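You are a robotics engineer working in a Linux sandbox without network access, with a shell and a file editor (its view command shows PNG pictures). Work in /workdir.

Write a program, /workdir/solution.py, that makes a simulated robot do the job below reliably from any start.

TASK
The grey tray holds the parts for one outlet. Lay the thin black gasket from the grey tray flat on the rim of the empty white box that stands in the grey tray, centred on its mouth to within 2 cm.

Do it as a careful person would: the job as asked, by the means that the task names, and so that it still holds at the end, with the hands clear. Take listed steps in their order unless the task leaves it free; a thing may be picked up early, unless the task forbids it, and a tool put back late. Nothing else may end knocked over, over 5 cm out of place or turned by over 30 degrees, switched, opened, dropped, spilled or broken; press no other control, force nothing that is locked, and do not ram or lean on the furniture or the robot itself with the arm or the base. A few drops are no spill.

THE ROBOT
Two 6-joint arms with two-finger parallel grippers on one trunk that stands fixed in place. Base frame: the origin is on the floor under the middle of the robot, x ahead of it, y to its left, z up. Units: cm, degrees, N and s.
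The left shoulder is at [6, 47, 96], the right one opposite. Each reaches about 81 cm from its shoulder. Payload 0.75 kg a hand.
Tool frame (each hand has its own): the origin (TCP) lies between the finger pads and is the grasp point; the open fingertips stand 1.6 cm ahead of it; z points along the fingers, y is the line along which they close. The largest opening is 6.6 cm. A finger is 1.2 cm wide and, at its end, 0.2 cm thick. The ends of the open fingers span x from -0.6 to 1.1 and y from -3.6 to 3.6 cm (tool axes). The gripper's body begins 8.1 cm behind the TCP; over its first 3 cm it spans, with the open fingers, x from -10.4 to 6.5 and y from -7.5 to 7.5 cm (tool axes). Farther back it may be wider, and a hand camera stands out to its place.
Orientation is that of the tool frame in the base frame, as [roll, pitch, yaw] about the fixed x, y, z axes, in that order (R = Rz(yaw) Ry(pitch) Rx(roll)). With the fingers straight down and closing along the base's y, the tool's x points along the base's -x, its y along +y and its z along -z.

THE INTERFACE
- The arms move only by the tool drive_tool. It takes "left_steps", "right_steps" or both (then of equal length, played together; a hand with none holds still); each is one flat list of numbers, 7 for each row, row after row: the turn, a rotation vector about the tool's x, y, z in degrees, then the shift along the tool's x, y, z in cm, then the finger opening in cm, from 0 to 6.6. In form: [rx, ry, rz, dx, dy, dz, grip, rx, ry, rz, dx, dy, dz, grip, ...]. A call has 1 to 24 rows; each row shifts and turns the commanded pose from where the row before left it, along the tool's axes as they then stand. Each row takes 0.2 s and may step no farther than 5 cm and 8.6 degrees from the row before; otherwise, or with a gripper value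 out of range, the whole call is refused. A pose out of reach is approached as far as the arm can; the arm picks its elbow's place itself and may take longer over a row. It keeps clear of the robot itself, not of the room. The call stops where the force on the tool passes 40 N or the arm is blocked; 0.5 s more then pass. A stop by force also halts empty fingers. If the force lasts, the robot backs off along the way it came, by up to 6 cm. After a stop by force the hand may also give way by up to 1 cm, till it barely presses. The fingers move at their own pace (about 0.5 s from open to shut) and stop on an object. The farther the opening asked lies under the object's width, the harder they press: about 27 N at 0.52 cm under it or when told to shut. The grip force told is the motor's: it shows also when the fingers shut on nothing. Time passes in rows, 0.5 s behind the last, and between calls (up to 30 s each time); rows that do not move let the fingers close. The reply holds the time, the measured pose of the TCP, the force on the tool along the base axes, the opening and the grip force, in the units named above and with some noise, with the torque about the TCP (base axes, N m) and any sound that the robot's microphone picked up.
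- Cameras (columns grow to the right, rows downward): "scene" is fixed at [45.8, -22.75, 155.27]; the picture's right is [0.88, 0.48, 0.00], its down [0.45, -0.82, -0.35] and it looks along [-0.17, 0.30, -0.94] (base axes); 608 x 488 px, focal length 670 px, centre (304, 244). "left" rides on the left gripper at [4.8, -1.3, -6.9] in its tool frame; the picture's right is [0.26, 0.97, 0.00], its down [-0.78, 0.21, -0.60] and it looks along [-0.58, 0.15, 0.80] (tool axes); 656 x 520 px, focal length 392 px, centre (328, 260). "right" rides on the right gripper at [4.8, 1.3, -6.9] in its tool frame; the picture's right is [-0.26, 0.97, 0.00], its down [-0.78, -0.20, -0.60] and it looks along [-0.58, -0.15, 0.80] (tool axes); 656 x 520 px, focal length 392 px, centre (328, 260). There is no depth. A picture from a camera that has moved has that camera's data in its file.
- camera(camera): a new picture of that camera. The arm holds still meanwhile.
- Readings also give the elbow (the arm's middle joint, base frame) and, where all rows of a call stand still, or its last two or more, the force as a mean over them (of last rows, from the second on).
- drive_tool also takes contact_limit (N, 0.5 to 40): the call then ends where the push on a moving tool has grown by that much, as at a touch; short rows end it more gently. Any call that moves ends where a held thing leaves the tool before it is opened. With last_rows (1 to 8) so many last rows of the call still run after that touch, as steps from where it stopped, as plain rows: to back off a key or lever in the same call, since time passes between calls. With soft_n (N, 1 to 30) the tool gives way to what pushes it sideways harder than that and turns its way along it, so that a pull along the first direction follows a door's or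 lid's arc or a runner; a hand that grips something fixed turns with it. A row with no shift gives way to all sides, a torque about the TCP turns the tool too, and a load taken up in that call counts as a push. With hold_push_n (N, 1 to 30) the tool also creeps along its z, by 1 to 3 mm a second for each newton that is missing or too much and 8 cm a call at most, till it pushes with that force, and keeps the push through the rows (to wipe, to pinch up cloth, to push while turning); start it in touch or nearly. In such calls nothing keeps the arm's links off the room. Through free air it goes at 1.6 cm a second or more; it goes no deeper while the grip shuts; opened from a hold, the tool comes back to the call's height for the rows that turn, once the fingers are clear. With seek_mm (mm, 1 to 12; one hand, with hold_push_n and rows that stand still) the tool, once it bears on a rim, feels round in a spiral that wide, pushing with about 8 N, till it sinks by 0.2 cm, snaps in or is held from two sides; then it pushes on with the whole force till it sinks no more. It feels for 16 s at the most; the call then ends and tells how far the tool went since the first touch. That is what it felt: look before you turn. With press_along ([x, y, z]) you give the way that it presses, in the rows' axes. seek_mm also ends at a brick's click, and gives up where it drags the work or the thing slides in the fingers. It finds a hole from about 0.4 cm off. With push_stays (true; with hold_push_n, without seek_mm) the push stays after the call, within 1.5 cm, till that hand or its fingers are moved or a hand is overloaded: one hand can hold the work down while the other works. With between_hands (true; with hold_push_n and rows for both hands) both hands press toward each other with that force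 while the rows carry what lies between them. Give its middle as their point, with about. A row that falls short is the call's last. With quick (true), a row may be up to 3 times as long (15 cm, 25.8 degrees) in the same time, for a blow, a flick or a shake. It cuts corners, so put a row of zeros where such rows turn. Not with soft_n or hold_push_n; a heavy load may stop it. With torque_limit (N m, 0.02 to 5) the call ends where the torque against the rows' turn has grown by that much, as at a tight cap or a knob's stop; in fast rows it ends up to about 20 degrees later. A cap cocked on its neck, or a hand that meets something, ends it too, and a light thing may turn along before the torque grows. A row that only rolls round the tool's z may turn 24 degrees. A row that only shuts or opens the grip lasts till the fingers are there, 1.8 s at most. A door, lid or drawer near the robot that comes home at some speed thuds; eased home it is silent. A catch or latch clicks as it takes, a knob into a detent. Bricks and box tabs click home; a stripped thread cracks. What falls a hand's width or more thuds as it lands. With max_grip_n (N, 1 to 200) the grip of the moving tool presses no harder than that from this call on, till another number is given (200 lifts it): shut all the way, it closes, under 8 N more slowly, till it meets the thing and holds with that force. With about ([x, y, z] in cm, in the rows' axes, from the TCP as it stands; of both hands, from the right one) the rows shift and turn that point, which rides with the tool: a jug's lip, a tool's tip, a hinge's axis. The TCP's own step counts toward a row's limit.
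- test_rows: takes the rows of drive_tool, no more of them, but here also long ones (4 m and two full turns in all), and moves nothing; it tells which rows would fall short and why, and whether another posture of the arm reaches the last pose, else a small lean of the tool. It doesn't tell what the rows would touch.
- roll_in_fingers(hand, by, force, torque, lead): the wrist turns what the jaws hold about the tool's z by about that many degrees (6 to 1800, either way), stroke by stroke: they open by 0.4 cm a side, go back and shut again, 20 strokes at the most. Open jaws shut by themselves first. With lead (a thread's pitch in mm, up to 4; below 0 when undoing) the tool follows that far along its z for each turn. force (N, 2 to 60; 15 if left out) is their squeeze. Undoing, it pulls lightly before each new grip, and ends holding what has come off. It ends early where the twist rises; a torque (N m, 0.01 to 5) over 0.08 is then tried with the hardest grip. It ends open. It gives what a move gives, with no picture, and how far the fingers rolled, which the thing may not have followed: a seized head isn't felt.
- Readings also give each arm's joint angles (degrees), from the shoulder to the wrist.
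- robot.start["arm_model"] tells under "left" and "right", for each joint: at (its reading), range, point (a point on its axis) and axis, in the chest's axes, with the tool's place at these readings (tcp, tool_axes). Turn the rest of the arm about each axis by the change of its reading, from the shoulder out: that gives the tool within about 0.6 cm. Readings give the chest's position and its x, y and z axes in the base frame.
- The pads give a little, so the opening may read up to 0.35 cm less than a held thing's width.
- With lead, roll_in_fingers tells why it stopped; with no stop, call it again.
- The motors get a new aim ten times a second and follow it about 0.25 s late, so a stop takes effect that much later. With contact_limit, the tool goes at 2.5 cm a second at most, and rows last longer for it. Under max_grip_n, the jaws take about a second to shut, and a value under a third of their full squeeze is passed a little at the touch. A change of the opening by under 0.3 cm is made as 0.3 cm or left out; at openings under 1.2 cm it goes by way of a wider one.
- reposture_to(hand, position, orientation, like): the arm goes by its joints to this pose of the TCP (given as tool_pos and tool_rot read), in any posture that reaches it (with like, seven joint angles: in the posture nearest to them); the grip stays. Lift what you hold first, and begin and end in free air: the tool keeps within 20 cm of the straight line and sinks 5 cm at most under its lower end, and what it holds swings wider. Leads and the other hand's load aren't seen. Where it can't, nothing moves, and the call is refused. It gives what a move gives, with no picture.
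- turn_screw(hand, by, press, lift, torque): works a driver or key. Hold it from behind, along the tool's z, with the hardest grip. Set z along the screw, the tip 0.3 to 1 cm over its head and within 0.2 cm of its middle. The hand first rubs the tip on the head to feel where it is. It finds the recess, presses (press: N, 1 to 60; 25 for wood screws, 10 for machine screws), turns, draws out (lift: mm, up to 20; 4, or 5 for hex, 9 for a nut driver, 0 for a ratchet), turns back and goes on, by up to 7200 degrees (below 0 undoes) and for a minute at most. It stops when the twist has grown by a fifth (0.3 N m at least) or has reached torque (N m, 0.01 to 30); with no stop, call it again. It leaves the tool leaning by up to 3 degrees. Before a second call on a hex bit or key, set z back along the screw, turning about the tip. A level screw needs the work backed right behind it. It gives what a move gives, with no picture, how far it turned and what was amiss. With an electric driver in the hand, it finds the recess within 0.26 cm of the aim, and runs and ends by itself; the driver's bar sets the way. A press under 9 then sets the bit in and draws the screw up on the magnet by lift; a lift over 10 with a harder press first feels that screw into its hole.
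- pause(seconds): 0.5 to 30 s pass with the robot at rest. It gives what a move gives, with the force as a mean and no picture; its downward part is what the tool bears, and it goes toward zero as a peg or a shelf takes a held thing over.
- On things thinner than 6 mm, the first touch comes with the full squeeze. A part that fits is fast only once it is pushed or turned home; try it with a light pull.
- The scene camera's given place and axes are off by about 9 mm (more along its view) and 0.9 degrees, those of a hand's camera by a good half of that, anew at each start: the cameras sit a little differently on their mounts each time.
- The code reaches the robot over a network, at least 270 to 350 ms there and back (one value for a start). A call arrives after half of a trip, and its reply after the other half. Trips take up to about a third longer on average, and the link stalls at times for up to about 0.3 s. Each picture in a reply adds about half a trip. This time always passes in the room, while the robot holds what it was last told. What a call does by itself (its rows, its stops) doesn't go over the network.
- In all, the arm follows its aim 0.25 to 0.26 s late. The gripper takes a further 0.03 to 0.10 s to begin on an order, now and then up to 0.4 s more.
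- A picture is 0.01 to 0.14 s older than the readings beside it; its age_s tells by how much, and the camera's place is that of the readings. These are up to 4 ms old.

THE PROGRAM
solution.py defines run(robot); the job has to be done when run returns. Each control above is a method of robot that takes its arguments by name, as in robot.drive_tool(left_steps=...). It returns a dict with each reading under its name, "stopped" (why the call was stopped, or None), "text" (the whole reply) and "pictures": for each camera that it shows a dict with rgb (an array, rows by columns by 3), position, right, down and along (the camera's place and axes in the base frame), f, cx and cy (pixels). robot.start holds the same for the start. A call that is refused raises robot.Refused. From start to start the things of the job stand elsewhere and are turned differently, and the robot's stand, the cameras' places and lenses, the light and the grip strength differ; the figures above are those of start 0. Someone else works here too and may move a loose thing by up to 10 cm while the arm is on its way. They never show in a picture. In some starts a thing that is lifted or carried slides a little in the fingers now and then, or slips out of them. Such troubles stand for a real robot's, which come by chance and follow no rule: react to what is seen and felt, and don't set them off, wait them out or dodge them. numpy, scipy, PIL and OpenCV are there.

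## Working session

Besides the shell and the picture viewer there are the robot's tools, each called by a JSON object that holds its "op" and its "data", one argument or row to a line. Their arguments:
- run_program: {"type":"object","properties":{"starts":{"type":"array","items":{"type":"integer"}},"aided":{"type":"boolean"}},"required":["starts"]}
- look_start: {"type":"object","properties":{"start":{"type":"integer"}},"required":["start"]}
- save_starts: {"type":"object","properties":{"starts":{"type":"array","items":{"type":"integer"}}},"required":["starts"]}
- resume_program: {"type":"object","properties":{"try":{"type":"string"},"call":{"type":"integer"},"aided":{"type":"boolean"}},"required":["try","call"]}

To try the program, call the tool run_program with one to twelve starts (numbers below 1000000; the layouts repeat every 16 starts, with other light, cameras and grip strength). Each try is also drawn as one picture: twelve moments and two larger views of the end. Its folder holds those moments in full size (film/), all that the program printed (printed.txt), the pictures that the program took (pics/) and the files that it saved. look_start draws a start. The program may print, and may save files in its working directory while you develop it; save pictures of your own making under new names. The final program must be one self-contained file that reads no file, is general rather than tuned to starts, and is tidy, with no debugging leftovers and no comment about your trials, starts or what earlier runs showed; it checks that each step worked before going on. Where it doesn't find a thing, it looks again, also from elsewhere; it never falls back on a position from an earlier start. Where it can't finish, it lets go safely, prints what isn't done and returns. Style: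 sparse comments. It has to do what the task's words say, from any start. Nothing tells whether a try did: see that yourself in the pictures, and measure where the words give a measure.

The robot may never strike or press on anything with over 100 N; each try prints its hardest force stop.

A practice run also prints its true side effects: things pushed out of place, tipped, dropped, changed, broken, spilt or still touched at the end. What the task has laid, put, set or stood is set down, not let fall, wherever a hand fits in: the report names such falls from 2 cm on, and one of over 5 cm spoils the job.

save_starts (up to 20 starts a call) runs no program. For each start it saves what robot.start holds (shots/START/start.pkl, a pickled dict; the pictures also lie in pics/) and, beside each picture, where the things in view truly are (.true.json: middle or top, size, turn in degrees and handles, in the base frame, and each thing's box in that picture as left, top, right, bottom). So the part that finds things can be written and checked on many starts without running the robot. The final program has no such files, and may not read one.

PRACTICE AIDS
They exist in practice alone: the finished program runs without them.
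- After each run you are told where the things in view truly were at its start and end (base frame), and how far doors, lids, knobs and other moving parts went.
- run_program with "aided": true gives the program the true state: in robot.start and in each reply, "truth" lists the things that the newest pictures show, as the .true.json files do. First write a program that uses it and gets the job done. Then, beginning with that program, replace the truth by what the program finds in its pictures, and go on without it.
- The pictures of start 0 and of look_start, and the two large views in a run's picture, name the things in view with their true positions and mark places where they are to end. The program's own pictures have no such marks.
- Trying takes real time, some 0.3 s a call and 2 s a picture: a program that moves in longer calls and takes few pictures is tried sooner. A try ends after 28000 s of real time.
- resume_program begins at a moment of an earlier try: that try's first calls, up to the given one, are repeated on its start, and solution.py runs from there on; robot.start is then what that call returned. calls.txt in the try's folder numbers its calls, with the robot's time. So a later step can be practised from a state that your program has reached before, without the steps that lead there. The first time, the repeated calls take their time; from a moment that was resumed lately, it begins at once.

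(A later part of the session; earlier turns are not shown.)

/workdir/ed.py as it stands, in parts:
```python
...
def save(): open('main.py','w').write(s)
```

View /workdir/sheet_027_41.png

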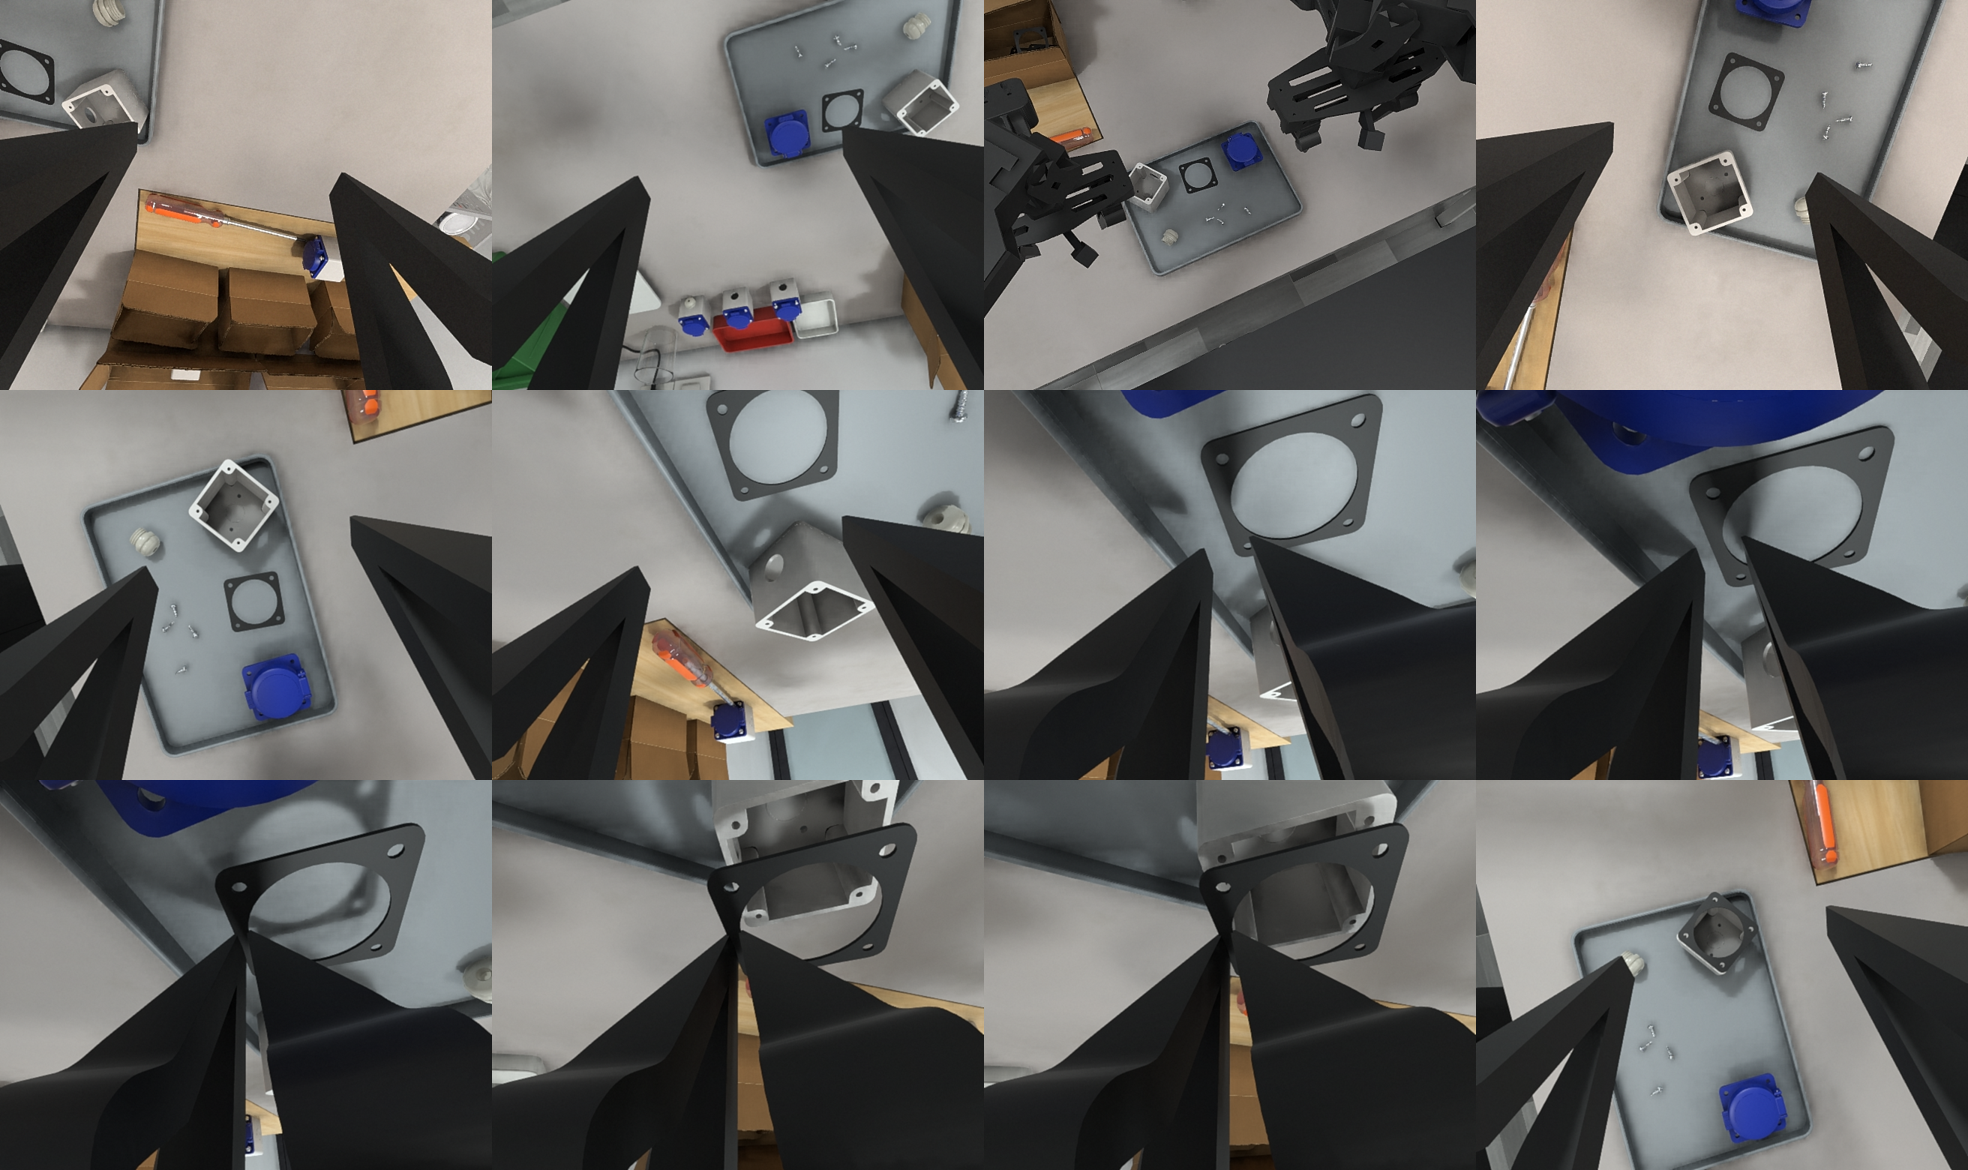

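{"op": "run_program", "data": {
  "starts": [1048,2049,3050,4051,5052,6053,7054,8055,9056,10057,11058,12059]
}}

```text
start 1048: the program ran to its end; ended at 70 s after 27 calls; force stops 0; side effects: none; picture: runs/028_start1048/film.png
truly, at the start (base frame, cm): gasket middle [42.7, -0.6, 78.4], turned -96.0 degrees; socket box rim top [43.6, 6.2, 82.5], turned 88.0 degrees; socket lid middle [42.4, -7.8, 81.8], turned to -0.0 degrees (shut 0.0, open 115.0); lidded socket middle [42.6, -7.8, 80.1], turned -90.0 degrees; screw middle [34.3, -4.9, 78.5], turned 88.0 degrees; screw middle [36.5, -1.6, 78.5], turned -2.0 degrees; cable gland middle [35.1, 7.2, 79.2], turned 125.0 degrees; screw middle [34.5, -0.5, 78.5], turned -87.0 degrees; socket box middle [43.6, 6.2, 80.4], turned 88.0 degrees; screw middle [35.5, 0.7, 78.5], turned 158.0 degrees; grey parts tray middle [39.0, -0.6, 78.7], turned -90.0 degrees; cross-head screwdriver middle [57.0, 23.4, 79.2], turned -96.0 degrees; socket lid middle [60.1, 36.2, 80.5], turned to -0.0 degrees (shut 0.0, open 115.0); gasket carton front flap middle [67.8, 17.3, 85.8], turned to 8.0 degrees (shut -90.0, open 8.0); gasket middle [60.0, 37.4, 80.5], turned -99.0 degrees; lidded socket middle [59.9, 37.9, 80.5], turned -105.0 degrees
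truly, at the end (base frame, cm): gasket middle [43.7, 6.1, 82.6], turned -92.0 degrees; socket box rim top [43.7, 6.1, 82.5], turned 88.0 degrees; socket box middle [43.7, 6.1, 80.4], turned 88.0 degrees; cable gland middle [35.2, 7.2, 79.2], turned 125.0 degrees; grey parts tray middle [39.1, -0.7, 78.7], turned -90.0 degrees; screw middle [35.5, 0.6, 78.5], turned 136.0 degrees; socket lid middle [42.5, -7.9, 81.8], turned to -0.0 degrees (shut 0.0, open 115.0); screw middle [36.5, -1.6, 78.5], turned 3.0 degrees; screw middle [34.6, -0.6, 78.5], turned -82.0 degrees; lidded socket middle [42.7, -7.9, 80.1], turned -90.0 degrees; screw middle [34.3, -5.0, 78.5], turned 81.0 degrees; cross-head screwdriver middle [57.0, 23.4, 79.2], turned -96.0 degrees; parts scale tare button middle [53.9, -52.0, 79.9], slid to -0.0 (shut 0.0, open 0.2); parts scale middle [62.5, -46.5, 78.9], turned -90.0 degrees; socket lid middle [60.1, 36.2, 80.5], turned to -0.0 degrees (shut 0.0, open 115.0); socket lid middle [76.4, -32.5, 83.5], turned to -0.0 degrees (shut 0.0, open 115.0)
truly, parts that move: socket lid turns from 0 (shut) to 115 (open) degrees: -0 at the start, -0 to -0 on the way, -0 at the end; socket lid turns from 0 (shut) to 115 (open) degrees: -0 at the start, -0 to -0 on the way, -0 at the end; gasket carton front flap turns from -90 (shut) to 8 (open) degrees: 8 at the start, 8 to 8 on the way, 8 at the end; socket lid turns from 0 (shut) to 115 (open) degrees: -0 at the start, -0 to -0 on the way, -0 at the end; gasket carton right flap turns from -90 (shut) to 0 (open) degrees: 0 at the start, 0 to 0 on the way, 0 at the end; socket lid turns from 0 (shut) to 115 (open) degrees: -0 at the start, -0 to -0 on the way, -0 at the end; socket lid turns from 0 (shut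) to 115 (open) degrees: -0 at the start, -0 to -0 on the way, -0 at the end; socket lid turns from 0 (shut) to 115 (open) degrees: -0 at the start, -0 to -0 on the way, -0 at the end
Done: the gasket lies flat on the rim of the box.

start 2049: the program ran to its end; ended at 77 s after 29 calls; force stops 0; side effects: none; picture: runs/028_start2049/film.png
truly, at the start (base frame, cm): gasket middle [42.7, -10.6, 78.4], turned -96.0 degrees; socket box rim top [41.5, -3.0, 82.5], turned -159.0 degrees; socket lid middle [42.4, -17.8, 81.8], turned to -0.0 degrees (shut 0.0, open 115.0); lidded socket middle [42.6, -17.8, 80.1], turned -90.0 degrees; screw middle [34.3, -14.9, 78.5], turned 88.0 degrees; screw middle [36.5, -11.6, 78.5], turned -2.0 degrees; grey parts tray middle [39.0, -10.6, 78.7], turned -90.0 degrees; screw middle [34.5, -10.5, 78.5], turned -87.0 degrees; screw middle [35.5, -9.3, 78.5], turned 158.0 degrees; cable gland middle [35.1, -2.8, 79.2], turned 125.0 degrees; socket box middle [41.5, -3.0, 80.4], turned -159.0 degrees; screw middle [74.6, -25.9, 82.6], turned -90.0 degrees; screw middle [74.6, -22.1, 82.6], turned -90.0 degrees; socket lid middle [76.4, -24.0, 83.5], turned to -0.0 degrees (shut 0.0, open 115.0); socket lid middle [76.4, -33.5, 83.5], turned to -0.0 degrees (shut 0.0, open 115.0); gasket middle [76.5, -24.0, 82.3], turned -90.0 degrees
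truly, at the end (base frame, cm): gasket middle [41.2, -3.0, 82.6], turned -70.0 degrees; socket box rim top [41.3, -2.9, 82.5], turned -160.0 degrees; socket box middle [41.3, -2.9, 80.4], turned -160.0 degrees; cable gland middle [35.2, -2.8, 79.2], turned 125.0 degrees; grey parts tray middle [39.1, -10.6, 78.7], turned -90.0 degrees; screw middle [35.5, -9.3, 78.5], turned 146.0 degrees; socket lid middle [42.5, -17.8, 81.8], turned to -0.0 degrees (shut 0.0, open 115.0); screw middle [36.5, -11.6, 78.5], turned 3.0 degrees; screw middle [34.6, -10.5, 78.5], turned -87.0 degrees; lidded socket middle [42.7, -17.8, 80.1], turned -90.0 degrees; screw middle [34.4, -14.9, 78.5], turned 89.0 degrees; cross-head screwdriver middle [57.0, 13.4, 79.2], turned -96.0 degrees; gasket carton front flap middle [67.8, 7.3, 85.8], turned to 8.0 degrees (shut -90.0, open 8.0); socket with one screw standing middle [60.0, 29.5, 80.5], turned -100.0 degrees; lidded socket middle [59.9, 27.9, 80.5], turned -105.0 degrees; gasket middle [60.0, 27.4, 80.5], turned -99.0 degrees
truly, parts that move: socket lid turns from 0 (shut) to 115 (open) degrees: -0 at the start, -0 to -0 on the way, -0 at the end; socket lid turns from 0 (shut) to 115 (open) degrees: -0 at the start, -0 to -0 on the way, -0 at the end; socket lid turns from 0 (shut) to 115 (open) degrees: -0 at the start, -0 to -0 on the way, -0 at the end; socket lid turns from 0 (shut) to 115 (open) degrees: -0 at the start, -0 to -0 on the way, -0 at the end; screw carton front flap turns from -90 (shut) to 5 (open) degrees: 5 at the start, 5 to 5 on the way, 5 at the end; socket lid turns from 0 (shut) to 115 (open) degrees: -0 at the start, -0 to -0 on the way, -0 at the end; gasket carton right flap turns from -90 (shut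) to 0 (open) degrees: 0 at the start, 0 to 0 on the way, 0 at the end; gasket carton front flap turns from -90 (shut) to 8 (open) degrees: 8 at the start, 8 to 8 on the way, 8 at the end
Done: the gasket lies flat on the rim of the box.

start 3050: the program ran to its end; ended at 71 s after 27 calls; force stops 0; side effects: none; picture: runs/028_start3050/film.png
truly, at the start (base frame, cm): gasket middle [47.7, -0.6, 78.4], turned -96.0 degrees; socket box rim top [48.5, 5.4, 82.5], turned 168.0 degrees; socket lid middle [47.4, -7.8, 81.8], turned to -0.0 degrees (shut 0.0, open 115.0); screw middle [39.3, -4.9, 78.5], turned 88.0 degrees; lidded socket middle [47.6, -7.8, 80.1], turned -90.0 degrees; screw middle [39.5, -0.5, 78.5], turned -87.0 degrees; screw middle [41.5, -1.6, 78.5], turned -2.0 degrees; screw middle [40.5, 0.7, 78.5], turned 158.0 degrees; grey parts tray middle [44.0, -0.6, 78.7], turned -90.0 degrees; cable gland middle [40.1, 7.2, 79.2], turned 125.0 degrees; socket box middle [48.5, 5.4, 80.4], turned 168.0 degrees; cross-head screwdriver middle [62.0, 23.4, 79.2], turned -96.0 degrees; socket lid middle [65.1, 36.2, 80.5], turned to -0.0 degrees (shut 0.0, open 115.0); gasket middle [64.9, 37.4, 80.5], turned -99.0 degrees; lidded socket middle [64.9, 37.9, 80.5], turned -105.0 degrees; gasket carton front flap middle [72.8, 17.3, 85.8], turned to 8.0 degrees (shut -90.0, open 8.0)
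truly, at the end (base frame, cm): gasket middle [48.9, 5.5, 82.6], turned -102.0 degrees; socket box rim top [48.7, 5.4, 82.5], turned 169.0 degrees; socket box middle [48.7, 5.4, 80.4], turned 169.0 degrees; socket lid middle [47.8, -7.7, 81.8], turned to -0.0 degrees (shut 0.0, open 115.0); grey parts tray middle [44.5, -0.6, 78.7], turned -90.0 degrees; cable gland middle [40.5, 7.3, 79.2], turned 125.0 degrees; screw middle [40.7, 0.7, 78.5], turned 13.0 degrees; screw middle [41.7, -1.6, 78.5], turned 9.0 degrees; lidded socket middle [48.0, -7.7, 80.1], turned -90.0 degrees; screw middle [39.8, -0.4, 78.5], turned -79.0 degrees; screw middle [39.6, -4.8, 78.5], turned 61.0 degrees; cross-head screwdriver middle [62.0, 23.4, 79.2], turned -96.0 degrees; gasket carton front flap middle [72.8, 17.3, 85.8], turned to 8.0 degrees (shut -90.0, open 8.0); gasket carton right flap middle [76.5, 10.1, 85.5], turned to 0.0 degrees (shut -90.0, open 0.0); lidded socket middle [64.9, 37.9, 80.5], turned -105.0 degrees; gasket middle [64.9, 37.4, 80.5], turned -99.0 degrees
truly, parts that move: socket lid turns from 0 (shut) to 115 (open) degrees: -0 at the start, -0 to -0 on the way, -0 at the end; socket lid turns from 0 (shut) to 115 (open) degrees: -0 at the start, -0 to -0 on the way, -0 at the end; gasket carton front flap turns from -90 (shut) to 8 (open) degrees: 8 at the start, 8 to 8 on the way, 8 at the end; gland carton front flap turns from -90 (shut) to 11 (open) degrees: 11 at the start, 11 to 11 on the way, 11 at the end; socket lid turns from 0 (shut) to 115 (open) degrees: -0 at the start, -0 to -0 on the way, -0 at the end; gasket carton right flap turns from -90 (shut) to 0 (open) degrees: 0 at the start, 0 to 0 on the way, 0 at the end
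Done: the gasket lies flat on the rim of the box.

start 4051: the program ran to its end; ended at 71 s after 27 calls; force stops 0; side effects: none; picture: runs/028_start4051/film.png
truly, at the start (base frame, cm): gasket middle [47.7, -5.6, 78.4], turned -96.0 degrees; socket box rim top [46.0, 0.7, 82.5], turned -102.0 degrees; screw middle [39.3, -9.9, 78.5], turned 88.0 degrees; socket lid middle [47.4, -12.8, 81.8], turned to -0.0 degrees (shut 0.0, open 115.0); screw middle [39.5, -5.5, 78.5], turned -87.0 degrees; screw middle [41.5, -6.6, 78.5], turned -2.0 degrees; lidded socket middle [47.6, -12.8, 80.1], turned -90.0 degrees; screw middle [40.5, -4.3, 78.5], turned 158.0 degrees; grey parts tray middle [44.0, -5.6, 78.7], turned -90.0 degrees; cable gland middle [40.1, 2.2, 79.2], turned 125.0 degrees; socket box middle [46.0, 0.7, 80.4], turned -102.0 degrees; cross-head screwdriver middle [62.0, 18.4, 79.2], turned -96.0 degrees
truly, at the end (base frame, cm): gasket middle [46.4, 1.0, 82.6], turned -101.0 degrees; socket box rim top [45.9, 0.8, 82.5], turned -102.0 degrees; socket box middle [45.9, 0.8, 80.4], turned -102.0 degrees; socket lid middle [47.5, -12.7, 81.8], turned to -0.0 degrees (shut 0.0, open 115.0); cable gland middle [40.2, 2.3, 79.2], turned 125.0 degrees; screw middle [40.5, -4.3, 78.5], turned 154.0 degrees; grey parts tray middle [44.1, -5.5, 78.7], turned -90.0 degrees; screw middle [41.5, -6.5, 78.5], turned 1.0 degrees; screw middle [39.6, -5.5, 78.5], turned -87.0 degrees; lidded socket middle [47.7, -12.7, 80.1], turned -90.0 degrees; screw middle [39.4, -9.9, 78.5], turned 88.0 degrees; cross-head screwdriver middle [62.0, 18.4, 79.2], turned -96.0 degrees; socket with one screw standing middle [65.0, 34.5, 80.5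], turned -100.0 degrees; lidded socket middle [64.9, 32.9, 80.5], turned -105.0 degrees; gasket middle [65.0, 32.4, 80.5], turned -99.0 degrees; socket lid middle [65.1, 31.2, 80.5], turned to -0.0 degrees (shut 0.0, open 115.0)
truly, parts that move: socket lid turns from 0 (shut) to 115 (open) degrees: -0 at the start, -0 to -0 on the way, -0 at the end; socket lid turns from 0 (shut) to 115 (open) degrees: -0 at the start, -0 to -0 on the way, -0 at the end; socket lid turns from 0 (shut) to 115 (open) degrees: -0 at the start, -0 to -0 on the way, -0 at the end; screw carton front flap turns from -90 (shut) to 5 (open) degrees: 5 at the start, 5 to 5 on the way, 5 at the end; gasket carton front flap turns from -90 (shut) to 8 (open) degrees: 8 at the start, 8 to 8 on the way, 8 at the end; gasket carton right flap turns from -90 (shut) to 0 (open) degrees: 0 at the start, 0 to 0 on the way, 0 at the end; socket lid turns from 0 (shut) to 115 (open) degrees: -0 at the start, -0 to -0 on the way, -0 at the end
Done: the gasket lies flat on the rim of the box.

start 5052: the program ran to its end; ended at 78 s after 28 calls; force stops 0; side effects: none; picture: runs/028_start5052/film.png
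truly, at the start (base frame, cm): gasket middle [42.7, 4.4, 78.4], turned -96.0 degrees; socket box rim top [41.1, 10.5, 82.5], turned -173.0 degrees; cable gland middle [35.1, 12.2, 79.2], turned 125.0 degrees; socket lid middle [42.4, -2.8, 81.8], turned to -0.0 degrees (shut 0.0, open 115.0); screw middle [34.3, 0.1, 78.5], turned 88.0 degrees; socket box middle [41.1, 10.5, 80.4], turned -173.0 degrees; lidded socket middle [42.6, -2.8, 80.1], turned -90.0 degrees; screw middle [34.5, 4.5, 78.5], turned -87.0 degrees; screw middle [36.5, 3.4, 78.5], turned -2.0 degrees; screw middle [35.5, 5.7, 78.5], turned 158.0 degrees; grey parts tray middle [39.0, 4.4, 78.7], turned -90.0 degrees; cross-head screwdriver middle [57.0, 28.4, 79.2], turned -96.0 degrees; gasket carton front flap middle [67.8, 22.3, 85.8], turned to 8.0 degrees (shut -90.0, open 8.0)
truly, at the end (base frame, cm): gasket middle [41.3, 10.5, 82.6], turned -83.0 degrees; socket box rim top [41.1, 10.5, 82.5], turned -173.0 degrees; socket box middle [41.1, 10.5, 80.4], turned -173.0 degrees; cable gland middle [35.1, 12.2, 79.2], turned 125.0 degrees; grey parts tray middle [39.0, 4.4, 78.7], turned -90.0 degrees; screw middle [35.5, 5.6, 78.5], turned 152.0 degrees; socket lid middle [42.4, -2.8, 81.8], turned to -0.0 degrees (shut 0.0, open 115.0); screw middle [36.5, 3.4, 78.5], turned 1.0 degrees; screw middle [34.5, 4.5, 78.5], turned -85.0 degrees; lidded socket middle [42.6, -2.8, 80.1], turned -90.0 degrees; screw middle [34.3, 0.1, 78.5], turned 86.0 degrees; cross-head screwdriver middle [57.0, 28.4, 79.2], turned -96.0 degrees; parts scale tare button middle [53.9, -47.0, 79.9], slid to -0.0 (shut 0.0, open 0.2); parts scale middle [62.5, -41.5, 78.9], turned -90.0 degrees; gasket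 carton middle [72.5, 21.6, 80.7], turned -98.0 degrees; bin for finished sockets middle [63.0, -60.5, 84.2], turned -90.0 degrees
truly, parts that move: socket lid turns from 0 (shut) to 115 (open) degrees: -0 at the start, -0 to -0 on the way, -0 at the end; gasket carton front flap turns from -90 (shut) to 8 (open) degrees: 8 at the start, 8 to 8 on the way, 8 at the end; socket lid turns from 0 (shut) to 115 (open) degrees: -0 at the start, -0 to -0 on the way, -0 at the end; socket lid turns from 0 (shut) to 115 (open) degrees: -0 at the start, -0 to -0 on the way, -0 at the end; gasket carton right flap turns from -90 (shut) to 0 (open) degrees: 0 at the start, 0 to 0 on the way, 0 at the end; socket lid turns from 0 (shut) to 115 (open) degrees: -0 at the start, -0 to -0 on the way, -0 at the end; socket lid turns from 0 (shut) to 115 (open) degrees: -0 at the start, -0 to -0 on the way, -0 at the end; gasket carton back flap turns from -90 (shut) to 0 (open) degrees: -1.6 at the start, -1.6 to -1.6 on the way, -1.6 at the end
Done: the gasket lies flat on the rim of the box.

start 6053: the program ran to its end; ended at 92 s after 30 calls; force stops 0; side effects: none; picture: runs/028_start6053/film.png
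truly, at the start (base frame, cm): gasket middle [42.7, -10.6, 78.4], turned -96.0 degrees; socket box rim top [43.6, -4.4, 82.5], turned 159.0 degrees; socket lid middle [42.4, -17.8, 81.8], turned to -0.0 degrees (shut 0.0, open 115.0); lidded socket middle [42.6, -17.8, 80.1], turned -90.0 degrees; cable gland middle [35.1, -2.8, 79.2], turned 125.0 degrees; screw middle [36.5, -11.6, 78.5], turned -2.0 degrees; socket box middle [43.6, -4.4, 80.4], turned 159.0 degrees; screw middle [34.5, -10.5, 78.5], turned -87.0 degrees; grey parts tray middle [39.0, -10.6, 78.7], turned -90.0 degrees; screw middle [35.5, -9.3, 78.5], turned 158.0 degrees; cross-head screwdriver middle [57.0, 13.4, 79.2], turned -96.0 degrees; gasket carton front flap middle [67.8, 7.3, 85.8], turned to 8.0 degrees (shut -90.0, open 8.0); socket lid middle [60.1, 26.2, 80.5], turned to -0.0 degrees (shut 0.0, open 115.0); lidded socket middle [59.9, 27.9, 80.5], turned -105.0 degrees; gland carton front flap middle [68.2, 22.6, 85.7], turned to 11.0 degrees (shut -90.0, open 11.0); gasket carton right flap middle [71.5, 0.1, 85.5], turned to 0.0 degrees (shut -90.0, open 0.0)
truly, at the end (base frame, cm): gasket middle [43.9, -4.5, 82.6], turned -21.0 degrees; socket box rim top [43.8, -4.5, 82.5], turned 159.0 degrees; socket box middle [43.8, -4.5, 80.4], turned 159.0 degrees; socket lid middle [42.6, -17.8, 81.8], turned to -0.0 degrees (shut 0.0, open 115.0); cable gland middle [35.4, -2.7, 79.2], turned 125.0 degrees; grey parts tray middle [39.2, -10.6, 78.7], turned -90.0 degrees; screw middle [35.6, -9.3, 78.5], turned 43.0 degrees; screw middle [36.6, -11.6, 78.5], turned 8.0 degrees; lidded socket middle [42.8, -17.8, 80.1], turned -90.0 degrees; screw middle [34.7, -10.5, 78.5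], turned -83.0 degrees; screw middle [34.5, -14.9, 78.5], turned 83.0 degrees; cross-head screwdriver middle [57.0, 13.4, 79.2], turned -96.0 degrees; gasket carton front flap middle [67.8, 7.3, 85.8], turned to 8.0 degrees (shut -90.0, open 8.0); gasket carton right flap middle [71.5, 0.1, 85.5], turned to 0.0 degrees (shut -90.0, open 0.0); lidded socket middle [59.9, 27.9, 80.5], turned -105.0 degrees; socket lid middle [60.1, 26.2, 80.5], turned to -0.0 degrees (shut 0.0, open 115.0)
truly, parts that move: socket lid turns from 0 (shut) to 115 (open) degrees: -0 at the start, -0 to -0 on the way, -0 at the end; gasket carton front flap turns from -90 (shut) to 8 (open) degrees: 8 at the start, 8 to 8 on the way, 8 at the end; socket lid turns from 0 (shut) to 115 (open) degrees: -0 at the start, -0 to -0 on the way, -0 at the end; gland carton front flap turns from -90 (shut) to 11 (open) degrees: 11 at the start, 11 to 11 on the way, 11 at the end; gasket carton right flap turns from -90 (shut) to 0 (open) degrees: 0 at the start, 0 to 0 on the way, 0 at the end; screw carton front flap turns from -90 (shut) to 5 (open) degrees: 5 at the start, 5 to 5 on the way, 5 at the end; socket carton front flap turns from -90 (shut) to 54 (open) degrees: 54 at the start, 54 to 54 on the way, 54 at the end; screw carton right flap turns from -90 (shut) to 13 (open) degrees: 13 at the start, 13 to 13 on the way, 13 at the end
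Done: the gasket lies flat on the rim of the box.

start 7054: the program ran to its end; ended at 71 s after 27 calls; force stops 0; side effects: none; picture: runs/028_start7054/film.png
truly, at the start (base frame, cm): gasket middle [42.7, -0.6, 78.4], turned -96.0 degrees; socket box rim top [44.0, 7.6, 82.5], turned 99.0 degrees; screw middle [58.1, 37.1, 82.4], turned 91.0 degrees; socket lid middle [42.4, -7.8, 81.8], turned to -0.0 degrees (shut 0.0, open 115.0); lidded socket middle [42.6, -7.8, 80.1], turned -90.0 degrees; cross-head screwdriver middle [57.0, 23.4, 79.2], turned -96.0 degrees; socket lid middle [60.1, 36.2, 80.5], turned to -0.0 degrees (shut 0.0, open 115.0); screw middle [34.3, -4.9, 78.5], turned 88.0 degrees; gasket middle [60.0, 37.4, 80.5], turned -99.0 degrees; lidded socket middle [59.9, 37.9, 80.5], turned -105.0 degrees; socket with one screw standing middle [60.0, 39.5, 80.5], turned -100.0 degrees; screw middle [36.5, -1.6, 78.5], turned -2.0 degrees; socket box middle [44.0, 7.6, 80.4], turned 99.0 degrees; screw middle [34.5, -0.5, 78.5], turned -87.0 degrees; gland carton front flap middle [68.2, 32.6, 85.7], turned to 11.0 degrees (shut -90.0, open 11.0); screw middle [35.5, 0.7, 78.5], turned 158.0 degrees
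truly, at the end (base frame, cm): gasket middle [44.4, 7.4, 82.6], turned -82.0 degrees; socket box rim top [44.3, 7.5, 82.5], turned 98.0 degrees; socket box middle [44.3, 7.5, 80.4], turned 98.0 degrees; cable gland middle [35.5, 7.1, 79.2], turned 124.0 degrees; grey parts tray middle [39.5, -0.7, 78.7], turned -90.0 degrees; screw middle [35.6, 0.6, 78.5], turned 9.0 degrees; socket lid middle [42.7, -7.9, 81.8], turned to -0.0 degrees (shut 0.0, open 115.0); screw middle [36.6, -1.7, 78.5], turned 7.0 degrees; screw middle [34.7, -0.5, 78.5], turned -78.0 degrees; cross-head screwdriver middle [57.0, 23.4, 79.2], turned -96.0 degrees; lidded socket middle [42.9, -7.9, 80.1], turned -90.0 degrees; screw middle [34.5, -4.9, 78.5], turned 26.0 degrees; gasket carton front flap middle [67.8, 17.3, 85.8], turned to 8.0 degrees (shut -90.0, open 8.0); gasket carton right flap middle [71.5, 10.1, 85.5], turned to 0.0 degrees (shut -90.0, open 0.0); parts scale tare button middle [53.9, -52.0, 79.9], slid to -0.0 (shut 0.0, open 0.2); parts scale middle [62.5, -46.5, 78.9], turned -90.0 degrees
truly, parts that move: socket lid turns from 0 (shut) to 115 (open) degrees: -0 at the start, -0 to -0 on the way, -0 at the end; socket lid turns from 0 (shut) to 115 (open) degrees: -0 at the start, -0 to -0 on the way, -0 at the end; gland carton front flap turns from -90 (shut) to 11 (open) degrees: 11 at the start, 11 to 11 on the way, 11 at the end; socket lid turns from 0 (shut) to 115 (open) degrees: -0 at the start, -0 to -0 on the way, -0 at the end; gasket carton front flap turns from -90 (shut) to 8 (open) degrees: 8 at the start, 8 to 8 on the way, 8 at the end; gland carton right flap turns from -90 (shut) to 0 (open) degrees: -3 at the start, -3 to -3 on the way, -3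 at the end; gasket carton left flap turns from -90 (shut) to 0 (open) degrees: -15 at the start, -15 to -15 on the way, -15 at the end; socket box carton front flap turns from -90 (shut) to 58 (open) degrees: 58.5 at the start, 58.5 to 58.5 on the way, 58.5 at the end
Done: the gasket lies flat on the rim of the box.

start 8055: the program ran to its end; ended at 71 s after 26 calls; force stops 0; side effects: none; picture: runs/028_start8055/film.png
truly, at the start (base frame, cm): gasket middle [42.7, -0.6, 78.4], turned -96.0 degrees; socket box rim top [43.1, 6.9, 82.5], turned -151.0 degrees; socket lid middle [42.4, -7.8, 81.8], turned to -0.0 degrees (shut 0.0, open 115.0); lidded socket middle [42.6, -7.8, 80.1], turned -90.0 degrees; screw middle [34.3, -4.9, 78.5], turned 88.0 degrees; screw middle [36.5, -1.6, 78.5], turned -2.0 degrees; screw middle [34.5, -0.5, 78.5], turned -87.0 degrees; screw middle [35.5, 0.7, 78.5], turned 158.0 degrees; grey parts tray middle [39.0, -0.6, 78.7], turned -90.0 degrees; cable gland middle [35.1, 7.2, 79.2], turned 125.0 degrees; socket box middle [43.1, 6.9, 80.4], turned -151.0 degrees; cross-head screwdriver middle [57.0, 23.4, 79.2], turned -96.0 degrees; socket lid middle [60.1, 36.2, 80.5], turned to -0.0 degrees (shut 0.0, open 115.0); gasket middle [60.0, 37.4, 80.5], turned -99.0 degrees; lidded socket middle [59.9, 37.9, 80.5], turned -105.0 degrees; gasket carton front flap middle [67.8, 17.3, 85.8], turned to 8.0 degrees (shut -90.0, open 8.0)
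truly, at the end (base frame, cm): gasket middle [43.5, 6.8, 82.6], turned -151.0 degrees; socket box rim top [43.5, 6.8, 82.5], turned -151.0 degrees; socket box middle [43.5, 6.8, 80.4], turned -151.0 degrees; cable gland middle [35.4, 7.1, 79.2], turned 126.0 degrees; grey parts tray middle [39.3, -0.7, 78.7], turned -90.0 degrees; screw middle [35.6, 0.5, 78.5], turned 13.0 degrees; socket lid middle [42.7, -7.9, 81.8], turned to -0.0 degrees (shut 0.0, open 115.0); screw middle [36.7, -1.8, 78.5], turned 8.0 degrees; screw middle [34.6, -0.6, 78.5], turned -79.0 degrees; lidded socket middle [42.9, -7.9, 80.1], turned -90.0 degrees; cross-head screwdriver middle [57.0, 23.4, 79.2], turned -96.0 degrees; gasket carton front flap middle [67.8, 17.3, 85.8], turned to 8.0 degrees (shut -90.0, open 8.0); parts scale tare button middle [53.9, -52.0, 79.9], slid to -0.0 (shut 0.0, open 0.2); parts scale middle [62.5, -46.5, 78.9], turned -90.0 degrees; gasket carton middle [72.5, 16.6, 80.7], turned -98.0 degrees; gland carton front flap middle [68.2, 32.6, 85.7], turned to 11.0 degrees (shut -90.0, open 11.0)
truly, parts that move: socket lid turns from 0 (shut) to 115 (open) degrees: -0 at the start, -0 to -0 on the way, -0 at the end; socket lid turns from 0 (shut) to 115 (open) degrees: -0 at the start, -0 to -0 on the way, -0 at the end; gasket carton front flap turns from -90 (shut) to 8 (open) degrees: 8 at the start, 8 to 8 on the way, 8 at the end; socket lid turns from 0 (shut) to 115 (open) degrees: -0 at the start, -0 to -0 on the way, -0 at the end; gasket carton right flap turns from -90 (shut) to 0 (open) degrees: 0 at the start, 0 to 0 on the way, 0 at the end; parts scale tare button slides from 0 (shut) to 2 (open) mm: -0 at the start, -0 to -0 on the way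, -0 at the end; gland carton front flap turns from -90 (shut) to 11 (open) degrees: 11 at the start, 11 to 11 on the way, 11 at the end
Done: the gasket lies flat on the rim of the box.

start 9056: the program ran to its end; ended at 92 s after 31 calls; force stops 0; side effects: none; picture: runs/028_start9056/film.png
truly, at the start (base frame, cm): gasket middle [47.7, -5.6, 78.4], turned -96.0 degrees; socket box rim top [46.4, 1.4, 82.5], turned -49.0 degrees; screw middle [39.3, -9.9, 78.5], turned 88.0 degrees; socket lid middle [47.4, -12.8, 81.8], turned to -0.0 degrees (shut 0.0, open 115.0); screw middle [39.5, -5.5, 78.5], turned -87.0 degrees; screw middle [41.5, -6.6, 78.5], turned -2.0 degrees; cable gland middle [40.1, 2.2, 79.2], turned 125.0 degrees; lidded socket middle [47.6, -12.8, 80.1], turned -90.0 degrees; socket box middle [46.4, 1.4, 80.4], turned -49.0 degrees; grey parts tray middle [44.0, -5.6, 78.7], turned -90.0 degrees; cross-head screwdriver middle [62.0, 18.4, 79.2], turned -96.0 degrees; screw middle [63.0, 32.1, 82.4], turned 91.0 degrees; socket lid middle [65.1, 31.2, 80.5], turned to -0.0 degrees (shut 0.0, open 115.0); gasket middle [64.9, 32.4, 80.5], turned -99.0 degrees; lidded socket middle [64.9, 32.9, 80.5], turned -105.0 degrees; socket with one screw standing middle [65.0, 34.5, 80.5], turned -100.0 degrees
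truly, at the end (base frame, cm): gasket middle [46.9, 1.6, 82.6], turned -139.0 degrees; socket box rim top [46.8, 1.5, 82.5], turned -49.0 degrees; socket box middle [46.8, 1.5, 80.4], turned -49.0 degrees; cable gland middle [40.6, 2.3, 79.2], turned 124.0 degrees; socket lid middle [47.9, -12.7, 81.8], turned to -0.0 degrees (shut 0.0, open 115.0); grey parts tray middle [44.5, -5.5, 78.7], turned -90.0 degrees; screw middle [40.7, -4.3, 78.5], turned 14.0 degrees; screw middle [41.7, -6.6, 78.5], turned 7.0 degrees; screw middle [39.9, -5.4, 78.5], turned -77.0 degrees; lidded socket middle [48.1, -12.7, 80.1], turned -90.0 degrees; screw middle [39.8, -9.8, 78.5], turned 37.0 degrees; cross-head screwdriver middle [62.0, 18.4, 79.2], turned -96.0 degrees; screw middle [63.0, 32.1, 82.4], turned 91.0 degrees; gasket carton front flap middle [72.8, 12.3, 85.8], turned to 8.0 degrees (shut -90.0, open 8.0); socket with one screw standing middle [65.0, 34.5, 80.5], turned -100.0 degrees; lidded socket middle [64.9, 32.9, 80.5], turned -105.0 degrees
truly, parts that move: socket lid turns from 0 (shut) to 115 (open) degrees: -0 at the start, -0 to -0 on the way, -0 at the end; socket lid turns from 0 (shut) to 115 (open) degrees: -0 at the start, -0 to -0 on the way, -0 at the end; screw carton front flap turns from -90 (shut) to 5 (open) degrees: 5 at the start, 5 to 5 on the way, 5 at the end; socket lid turns from 0 (shut) to 115 (open) degrees: -0 at the start, -0 to -0 on the way, -0 at the end; gasket carton front flap turns from -90 (shut) to 8 (open) degrees: 8 at the start, 8 to 8 on the way, 8 at the end; gasket carton right flap turns from -90 (shut) to 0 (open) degrees: 0 at the start, 0 to 0 on the way, 0 at the end; socket lid turns from 0 (shut) to 115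 (open) degrees: -0 at the start, -0 to -0 on the way, -0 at the end; socket lid turns from 0 (shut) to 115 (open) degrees: -0 at the start, -0 to -0 on the way, -0 at the end
Done: the gasket lies flat on the rim of the box.

start 10057: the program ran to its end; ended at 89 s after 31 calls; force stops 0; side effects: none; picture: runs/028_start10057/film.png
truly, at the start (base frame, cm): gasket middle [42.7, -5.6, 78.4], turned -96.0 degrees; socket box rim top [43.3, 2.5, 82.5], turned 36.0 degrees; socket lid middle [42.4, -12.8, 81.8], turned to -0.0 degrees (shut 0.0, open 115.0); lidded socket middle [42.6, -12.8, 80.1], turned -90.0 degrees; screw middle [34.3, -9.9, 78.5], turned 88.0 degrees; screw middle [36.5, -6.6, 78.5], turned -2.0 degrees; screw middle [34.5, -5.5, 78.5], turned -87.0 degrees; screw middle [35.5, -4.3, 78.5], turned 158.0 degrees; grey parts tray middle [39.0, -5.6, 78.7], turned -90.0 degrees; cable gland middle [35.1, 2.2, 79.2], turned 125.0 degrees; socket box middle [43.3, 2.5, 80.4], turned 36.0 degrees; cross-head screwdriver middle [57.0, 18.4, 79.2], turned -96.0 degrees; gasket carton front flap middle [67.8, 12.3, 85.8], turned to 8.0 degrees (shut -90.0, open 8.0); socket lid middle [60.1, 31.2, 80.5], turned to -0.0 degrees (shut 0.0, open 115.0); gasket middle [60.0, 32.4, 80.5], turned -99.0 degrees; lidded socket middle [59.9, 32.9, 80.5], turned -105.0 degrees
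truly, at the end (base frame, cm): gasket middle [43.5, 2.5, 82.6], turned -144.0 degrees; socket box rim top [43.5, 2.5, 82.5], turned 37.0 degrees; socket box middle [43.5, 2.5, 80.4], turned 37.0 degrees; cable gland middle [35.3, 2.2, 79.2], turned 125.0 degrees; socket lid middle [42.6, -12.8, 81.8], turned to -0.0 degrees (shut 0.0, open 115.0); grey parts tray middle [39.3, -5.6, 78.7], turned -90.0 degrees; lidded socket middle [42.8, -12.8, 80.1], turned -90.0 degrees; cross-head screwdriver middle [57.0, 18.4, 79.2], turned -96.0 degrees; socket with one screw standing middle [60.0, 34.5, 80.5], turned -100.0 degrees; gasket carton front flap middle [67.8, 12.3, 85.8], turned to 8.0 degrees (shut -90.0, open 8.0); lidded socket middle [59.9, 32.9, 80.5], turned -105.0 degrees; gasket middle [60.0, 32.4, 80.5], turned -99.0 degrees; socket lid middle [60.1, 31.2, 80.5], turned to -0.0 degrees (shut 0.0, open 115.0); gasket carton right flap middle [71.5, 5.1, 85.5], turned to 0.0 degrees (shut -90.0, open 0.0); screw carton front flap middle [68.5, 45.3, 85.8], turned to 5.0 degrees (shut -90.0, open 5.0); gland carton front flap middle [68.2, 27.6, 85.7], turned to 11.0 degrees (shut -90.0, open 11.0)
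truly, parts that move: socket lid turns from 0 (shut) to 115 (open) degrees: -0 at the start, -0 to -0 on the way, -0 at the end; gasket carton front flap turns from -90 (shut) to 8 (open) degrees: 8 at the start, 8 to 8 on the way, 8 at the end; socket lid turns from 0 (shut) to 115 (open) degrees: -0 at the start, -0 to -0 on the way, -0 at the end; screw carton front flap turns from -90 (shut) to 5 (open) degrees: 5 at the start, 5 to 5 on the way, 5 at the end; socket lid turns from 0 (shut) to 115 (open) degrees: -0 at the start, -0 to -0 on the way, -0 at the end; gasket carton right flap turns from -90 (shut) to 0 (open) degrees: 0 at the start, 0 to 0 on the way, 0 at the end; socket lid turns from 0 (shut) to 115 (open) degrees: -0 at the start, -0 to -0 on the way, -0 at the end; socket lid turns from 0 (shut) to 115 (open) degrees: -0 at the start, -0 to -0 on the way, -0 at the end
Done: the gasket lies flat on the rim of the box.

start 11058: the program ran to its end; ended at 68 s after 26 calls; force stops 0; side effects: none; picture: runs/028_start11058/film.png
truly, at the start (base frame, cm): gasket middle [42.7, -5.6, 78.4], turned -96.0 degrees; socket box rim top [43.7, 0.8, 82.5], turned 166.0 degrees; cable gland middle [35.1, 2.2, 79.2], turned 125.0 degrees; socket lid middle [42.4, -12.8, 81.8], turned to -0.0 degrees (shut 0.0, open 115.0); socket box middle [43.7, 0.8, 80.4], turned 166.0 degrees; lidded socket middle [42.6, -12.8, 80.1], turned -90.0 degrees; screw middle [35.5, -4.3, 78.5], turned 158.0 degrees; screw middle [34.5, -5.5, 78.5], turned -87.0 degrees; screw middle [34.3, -9.9, 78.5], turned 88.0 degrees; grey parts tray middle [39.0, -5.6, 78.7], turned -90.0 degrees; screw middle [36.5, -6.6, 78.5], turned -2.0 degrees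; cross-head screwdriver middle [57.0, 18.4, 79.2], turned -96.0 degrees; gasket carton front flap middle [67.8, 12.3, 85.8], turned to 8.0 degrees (shut -90.0, open 8.0); socket lid middle [60.1, 31.2, 80.5], turned to -0.0 degrees (shut 0.0, open 115.0); lidded socket middle [59.9, 32.9, 80.5], turned -105.0 degrees; gasket carton right flap middle [71.5, 5.1, 85.5], turned to 0.0 degrees (shut -90.0, open 0.0)
truly, at the end (base frame, cm): gasket middle [44.0, 0.8, 82.6], turned -104.0 degrees; socket box rim top [44.1, 0.9, 82.5], turned 166.0 degrees; socket box middle [44.1, 0.9, 80.4], turned 166.0 degrees; socket lid middle [42.8, -12.8, 81.8], turned to -0.0 degrees (shut 0.0, open 115.0); cable gland middle [35.6, 2.3, 79.2], turned 124.0 degrees; grey parts tray middle [39.5, -5.6, 78.7], turned -90.0 degrees; screw middle [35.7, -4.3, 78.5], turned 8.0 degrees; lidded socket middle [43.0, -12.8, 80.1], turned -90.0 degrees; screw middle [36.7, -6.6, 78.5], turned 10.0 degrees; screw middle [34.9, -5.4, 78.5], turned -78.0 degrees; screw middle [34.6, -9.8, 78.5], turned 38.0 degrees; cross-head screwdriver middle [57.0, 18.4, 79.2], turned -96.0 degrees; socket with one screw standing middle [60.0, 34.5, 80.5], turned -100.0 degrees; gasket carton front flap middle [67.8, 12.3, 85.8], turned to 8.0 degrees (shut -90.0, open 8.0); lidded socket middle [59.9, 32.9, 80.5], turned -105.0 degrees; socket lid middle [60.1, 31.2, 80.5], turned to -0.0 degrees (shut 0.0, open 115.0)
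truly, parts that move: socket lid turns from 0 (shut) to 115 (open) degrees: -0 at the start, -0 to -0 on the way, -0 at the end; gasket carton front flap turns from -90 (shut) to 8 (open) degrees: 8 at the start, 8 to 8 on the way, 8 at the end; socket lid turns from 0 (shut) to 115 (open) degrees: -0 at the start, -0 to -0 on the way, -0 at the end; gasket carton right flap turns from -90 (shut) to 0 (open) degrees: 0 at the start, 0 to 0 on the way, 0 at the end; screw carton front flap turns from -90 (shut) to 5 (open) degrees: 5 at the start, 5 to 5 on the way, 5 at the end; gland carton front flap turns from -90 (shut) to 11 (open) degrees: 11 at the start, 11 to 11 on the way, 11 at the end; socket lid turns from 0 (shut) to 115 (open) degrees: -0 at the start, -0 to -0 on the way, -0 at the end; socket lid turns from 0 (shut) to 115 (open) degrees: -0 at the start, -0 to -0 on the way, -0 at the end
Done: the gasket lies flat on the rim of the box.

start 12059: the program ran to its end; ended at 68 s after 26 calls; force stops 0; side effects: none; picture: runs/028_start12059/film.png
truly, at the start (base frame, cm): gasket middle [47.7, -0.6, 78.4], turned -96.0 degrees; socket box rim top [48.4, 5.5, 82.5], turned -107.0 degrees; cable gland middle [40.1, 7.2, 79.2], turned 125.0 degrees; socket box middle [48.4, 5.5, 80.4], turned -107.0 degrees; screw middle [40.5, 0.7, 78.5], turned 158.0 degrees; screw middle [39.5, -0.5, 78.5], turned -87.0 degrees; grey parts tray middle [44.0, -0.6, 78.7], turned -90.0 degrees; screw middle [41.5, -1.6, 78.5], turned -2.0 degrees; screw middle [39.3, -4.9, 78.5], turned 88.0 degrees; cross-head screwdriver middle [62.0, 23.4, 79.2], turned -96.0 degrees; socket lid middle [47.4, -7.8, 81.8], turned to -0.0 degrees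 (shut 0.0, open 115.0); lidded socket middle [47.6, -7.8, 80.1], turned -90.0 degrees; screw middle [63.0, 37.1, 82.4], turned 91.0 degrees; socket lid middle [65.1, 36.2, 80.5], turned to -0.0 degrees (shut 0.0, open 115.0); gasket carton front flap middle [72.8, 17.3, 85.8], turned to 8.0 degrees (shut -90.0, open 8.0); gasket middle [64.9, 37.4, 80.5], turned -99.0 degrees
truly, at the end (base frame, cm): gasket middle [48.5, 5.6, 82.6], turned -107.0 degrees; socket box rim top [48.5, 5.5, 82.5], turned -107.0 degrees; socket box middle [48.5, 5.5, 80.4], turned -107.0 degrees; socket lid middle [47.5, -7.8, 81.8], turned to -0.0 degrees (shut 0.0, open 115.0); grey parts tray middle [44.2, -0.6, 78.7], turned -90.0 degrees; lidded socket middle [47.7, -7.8, 80.1], turned -90.0 degrees; screw middle [40.5, 0.7, 78.5], turned 100.0 degrees; cable gland middle [40.2, 7.3, 79.2], turned 125.0 degrees; screw middle [41.5, -1.6, 78.5], turned 5.0 degrees; screw middle [39.6, -0.5, 78.5], turned -83.0 degrees; screw middle [39.4, -4.9, 78.5], turned 84.0 degrees; cross-head screwdriver middle [62.0, 23.4, 79.2], turned -96.0 degrees; screw middle [63.0, 37.1, 82.4], turned 91.0 degrees; gasket carton front flap middle [72.8, 17.3, 85.8], turned to 8.0 degrees (shut -90.0, open 8.0); gasket carton right flap middle [76.5, 10.1, 85.5], turned to 0.0 degrees (shut -90.0, open 0.0); lidded socket middle [64.9, 37.9, 80.5], turned -105.0 degrees
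truly, parts that move: socket lid turns from 0 (shut) to 115 (open) degrees: -0 at the start, -0 to -0 on the way, -0 at the end; socket lid turns from 0 (shut) to 115 (open) degrees: -0 at the start, -0 to -0 on the way, -0 at the end; gasket carton front flap turns from -90 (shut) to 8 (open) degrees: 8 at the start, 8 to 8 on the way, 8 at the end; gland carton front flap turns from -90 (shut) to 11 (open) degrees: 11 at the start, 11 to 11 on the way, 11 at the end; socket lid turns from 0 (shut) to 115 (open) degrees: -0 at the start, -0 to -0 on the way, -0 at the end; gasket carton right flap turns from -90 (shut) to 0 (open) degrees: 0 at the start, 0 to 0 on the way, 0 at the end; socket lid turns from 0 (shut) to 115 (open) degrees: -0 at the start, -0 to -0 on the way, -0 at the end; socket lid turns from 0 (shut) to 115 (open) degrees: -0 at the start, -0 to -0 on the way, -0 at the end
Done: the gasket lies flat on the rim of the box.
```

```bash
cd /workdir && ls runs/028_start4051/pics runs/028_start7054/pics runs/028_start11058/pics runs/028_start9056/pics | grep png | tr '\n' ' '; cat runs/028_start7054/pics/$(ls runs/028_start7054/pics | grep json | tail -1) | head -c 600; echo
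cat > check028.py <<'EOF'
import glob, json, numpy as np, cv2
from PIL import Image
import main as M
def load(f):
    d=json.load(open(f[:-4]+'.json')); d['rgb']=np.array(Image.open(f).convert('RGB')); return d
rows=[]
for s in (7054,11058,9056):
    fs=[f for f in sorted(glob.glob(f'runs/028_start{s}/pics/*.png')) if '/000_' not in f]
    rows.append(np.hstack([cv2.resize(np.array(Image.open(f).convert('RGB')),None,fx=1.3,fy=1.3,interpolation=cv2.INTER_CUBIC) for f in (fs[0],fs[-1])]))
w=min(r.shape[1] for r in rows)
Image.fromarray(np.vstack([r[:,:w] for r in rows])).save('sheet_028_screws.png')
EOF
python3 check028.py; ls runs/028_start7054/film
```

```text
000_left.png 000_right.png 000_scene.png 005_right.png 008_right.png 012_right.png 016_right.png 021_right.png 025_right.png 028_right.png 036_right.png 000_left.png 000_right.png 000_scene.png 006_right.png 009_right.png 013_right.png 017_right.png 022_right.png 026_right.png 029_right.png 037_right.png 000_left.png 000_right.png 000_scene.png 006_left.png 009_left.png 013_left.png 017_left.png 022_left.png 026_left.png 029_left.png 037_left.png 000_left.png 000_right.png 000_scene.png 006_right.png 012_right.png 016_right.png 020_right.png 025_right.png 031_right.png 034_right.png 044_right.png {"position": [45.15, 8.11, 106.9], "right": [-0.9519, -0.3021, 0.0517], "down": [-0.2961, 0.9499, 0.1008], "along": [-0.0795, 0.0806, -0.9935], "f": 392.1, "cx": 328.0, "cy": 260.0, "age_s": 0.022}
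00_0s.png
01_8s.png
02_13s.png
03_24s.png
04_30s.png
05_38s.png
06_43s.png
07_49s.png
08_57s.png
09_65s.png
10_70s.png
11_71s.png
```

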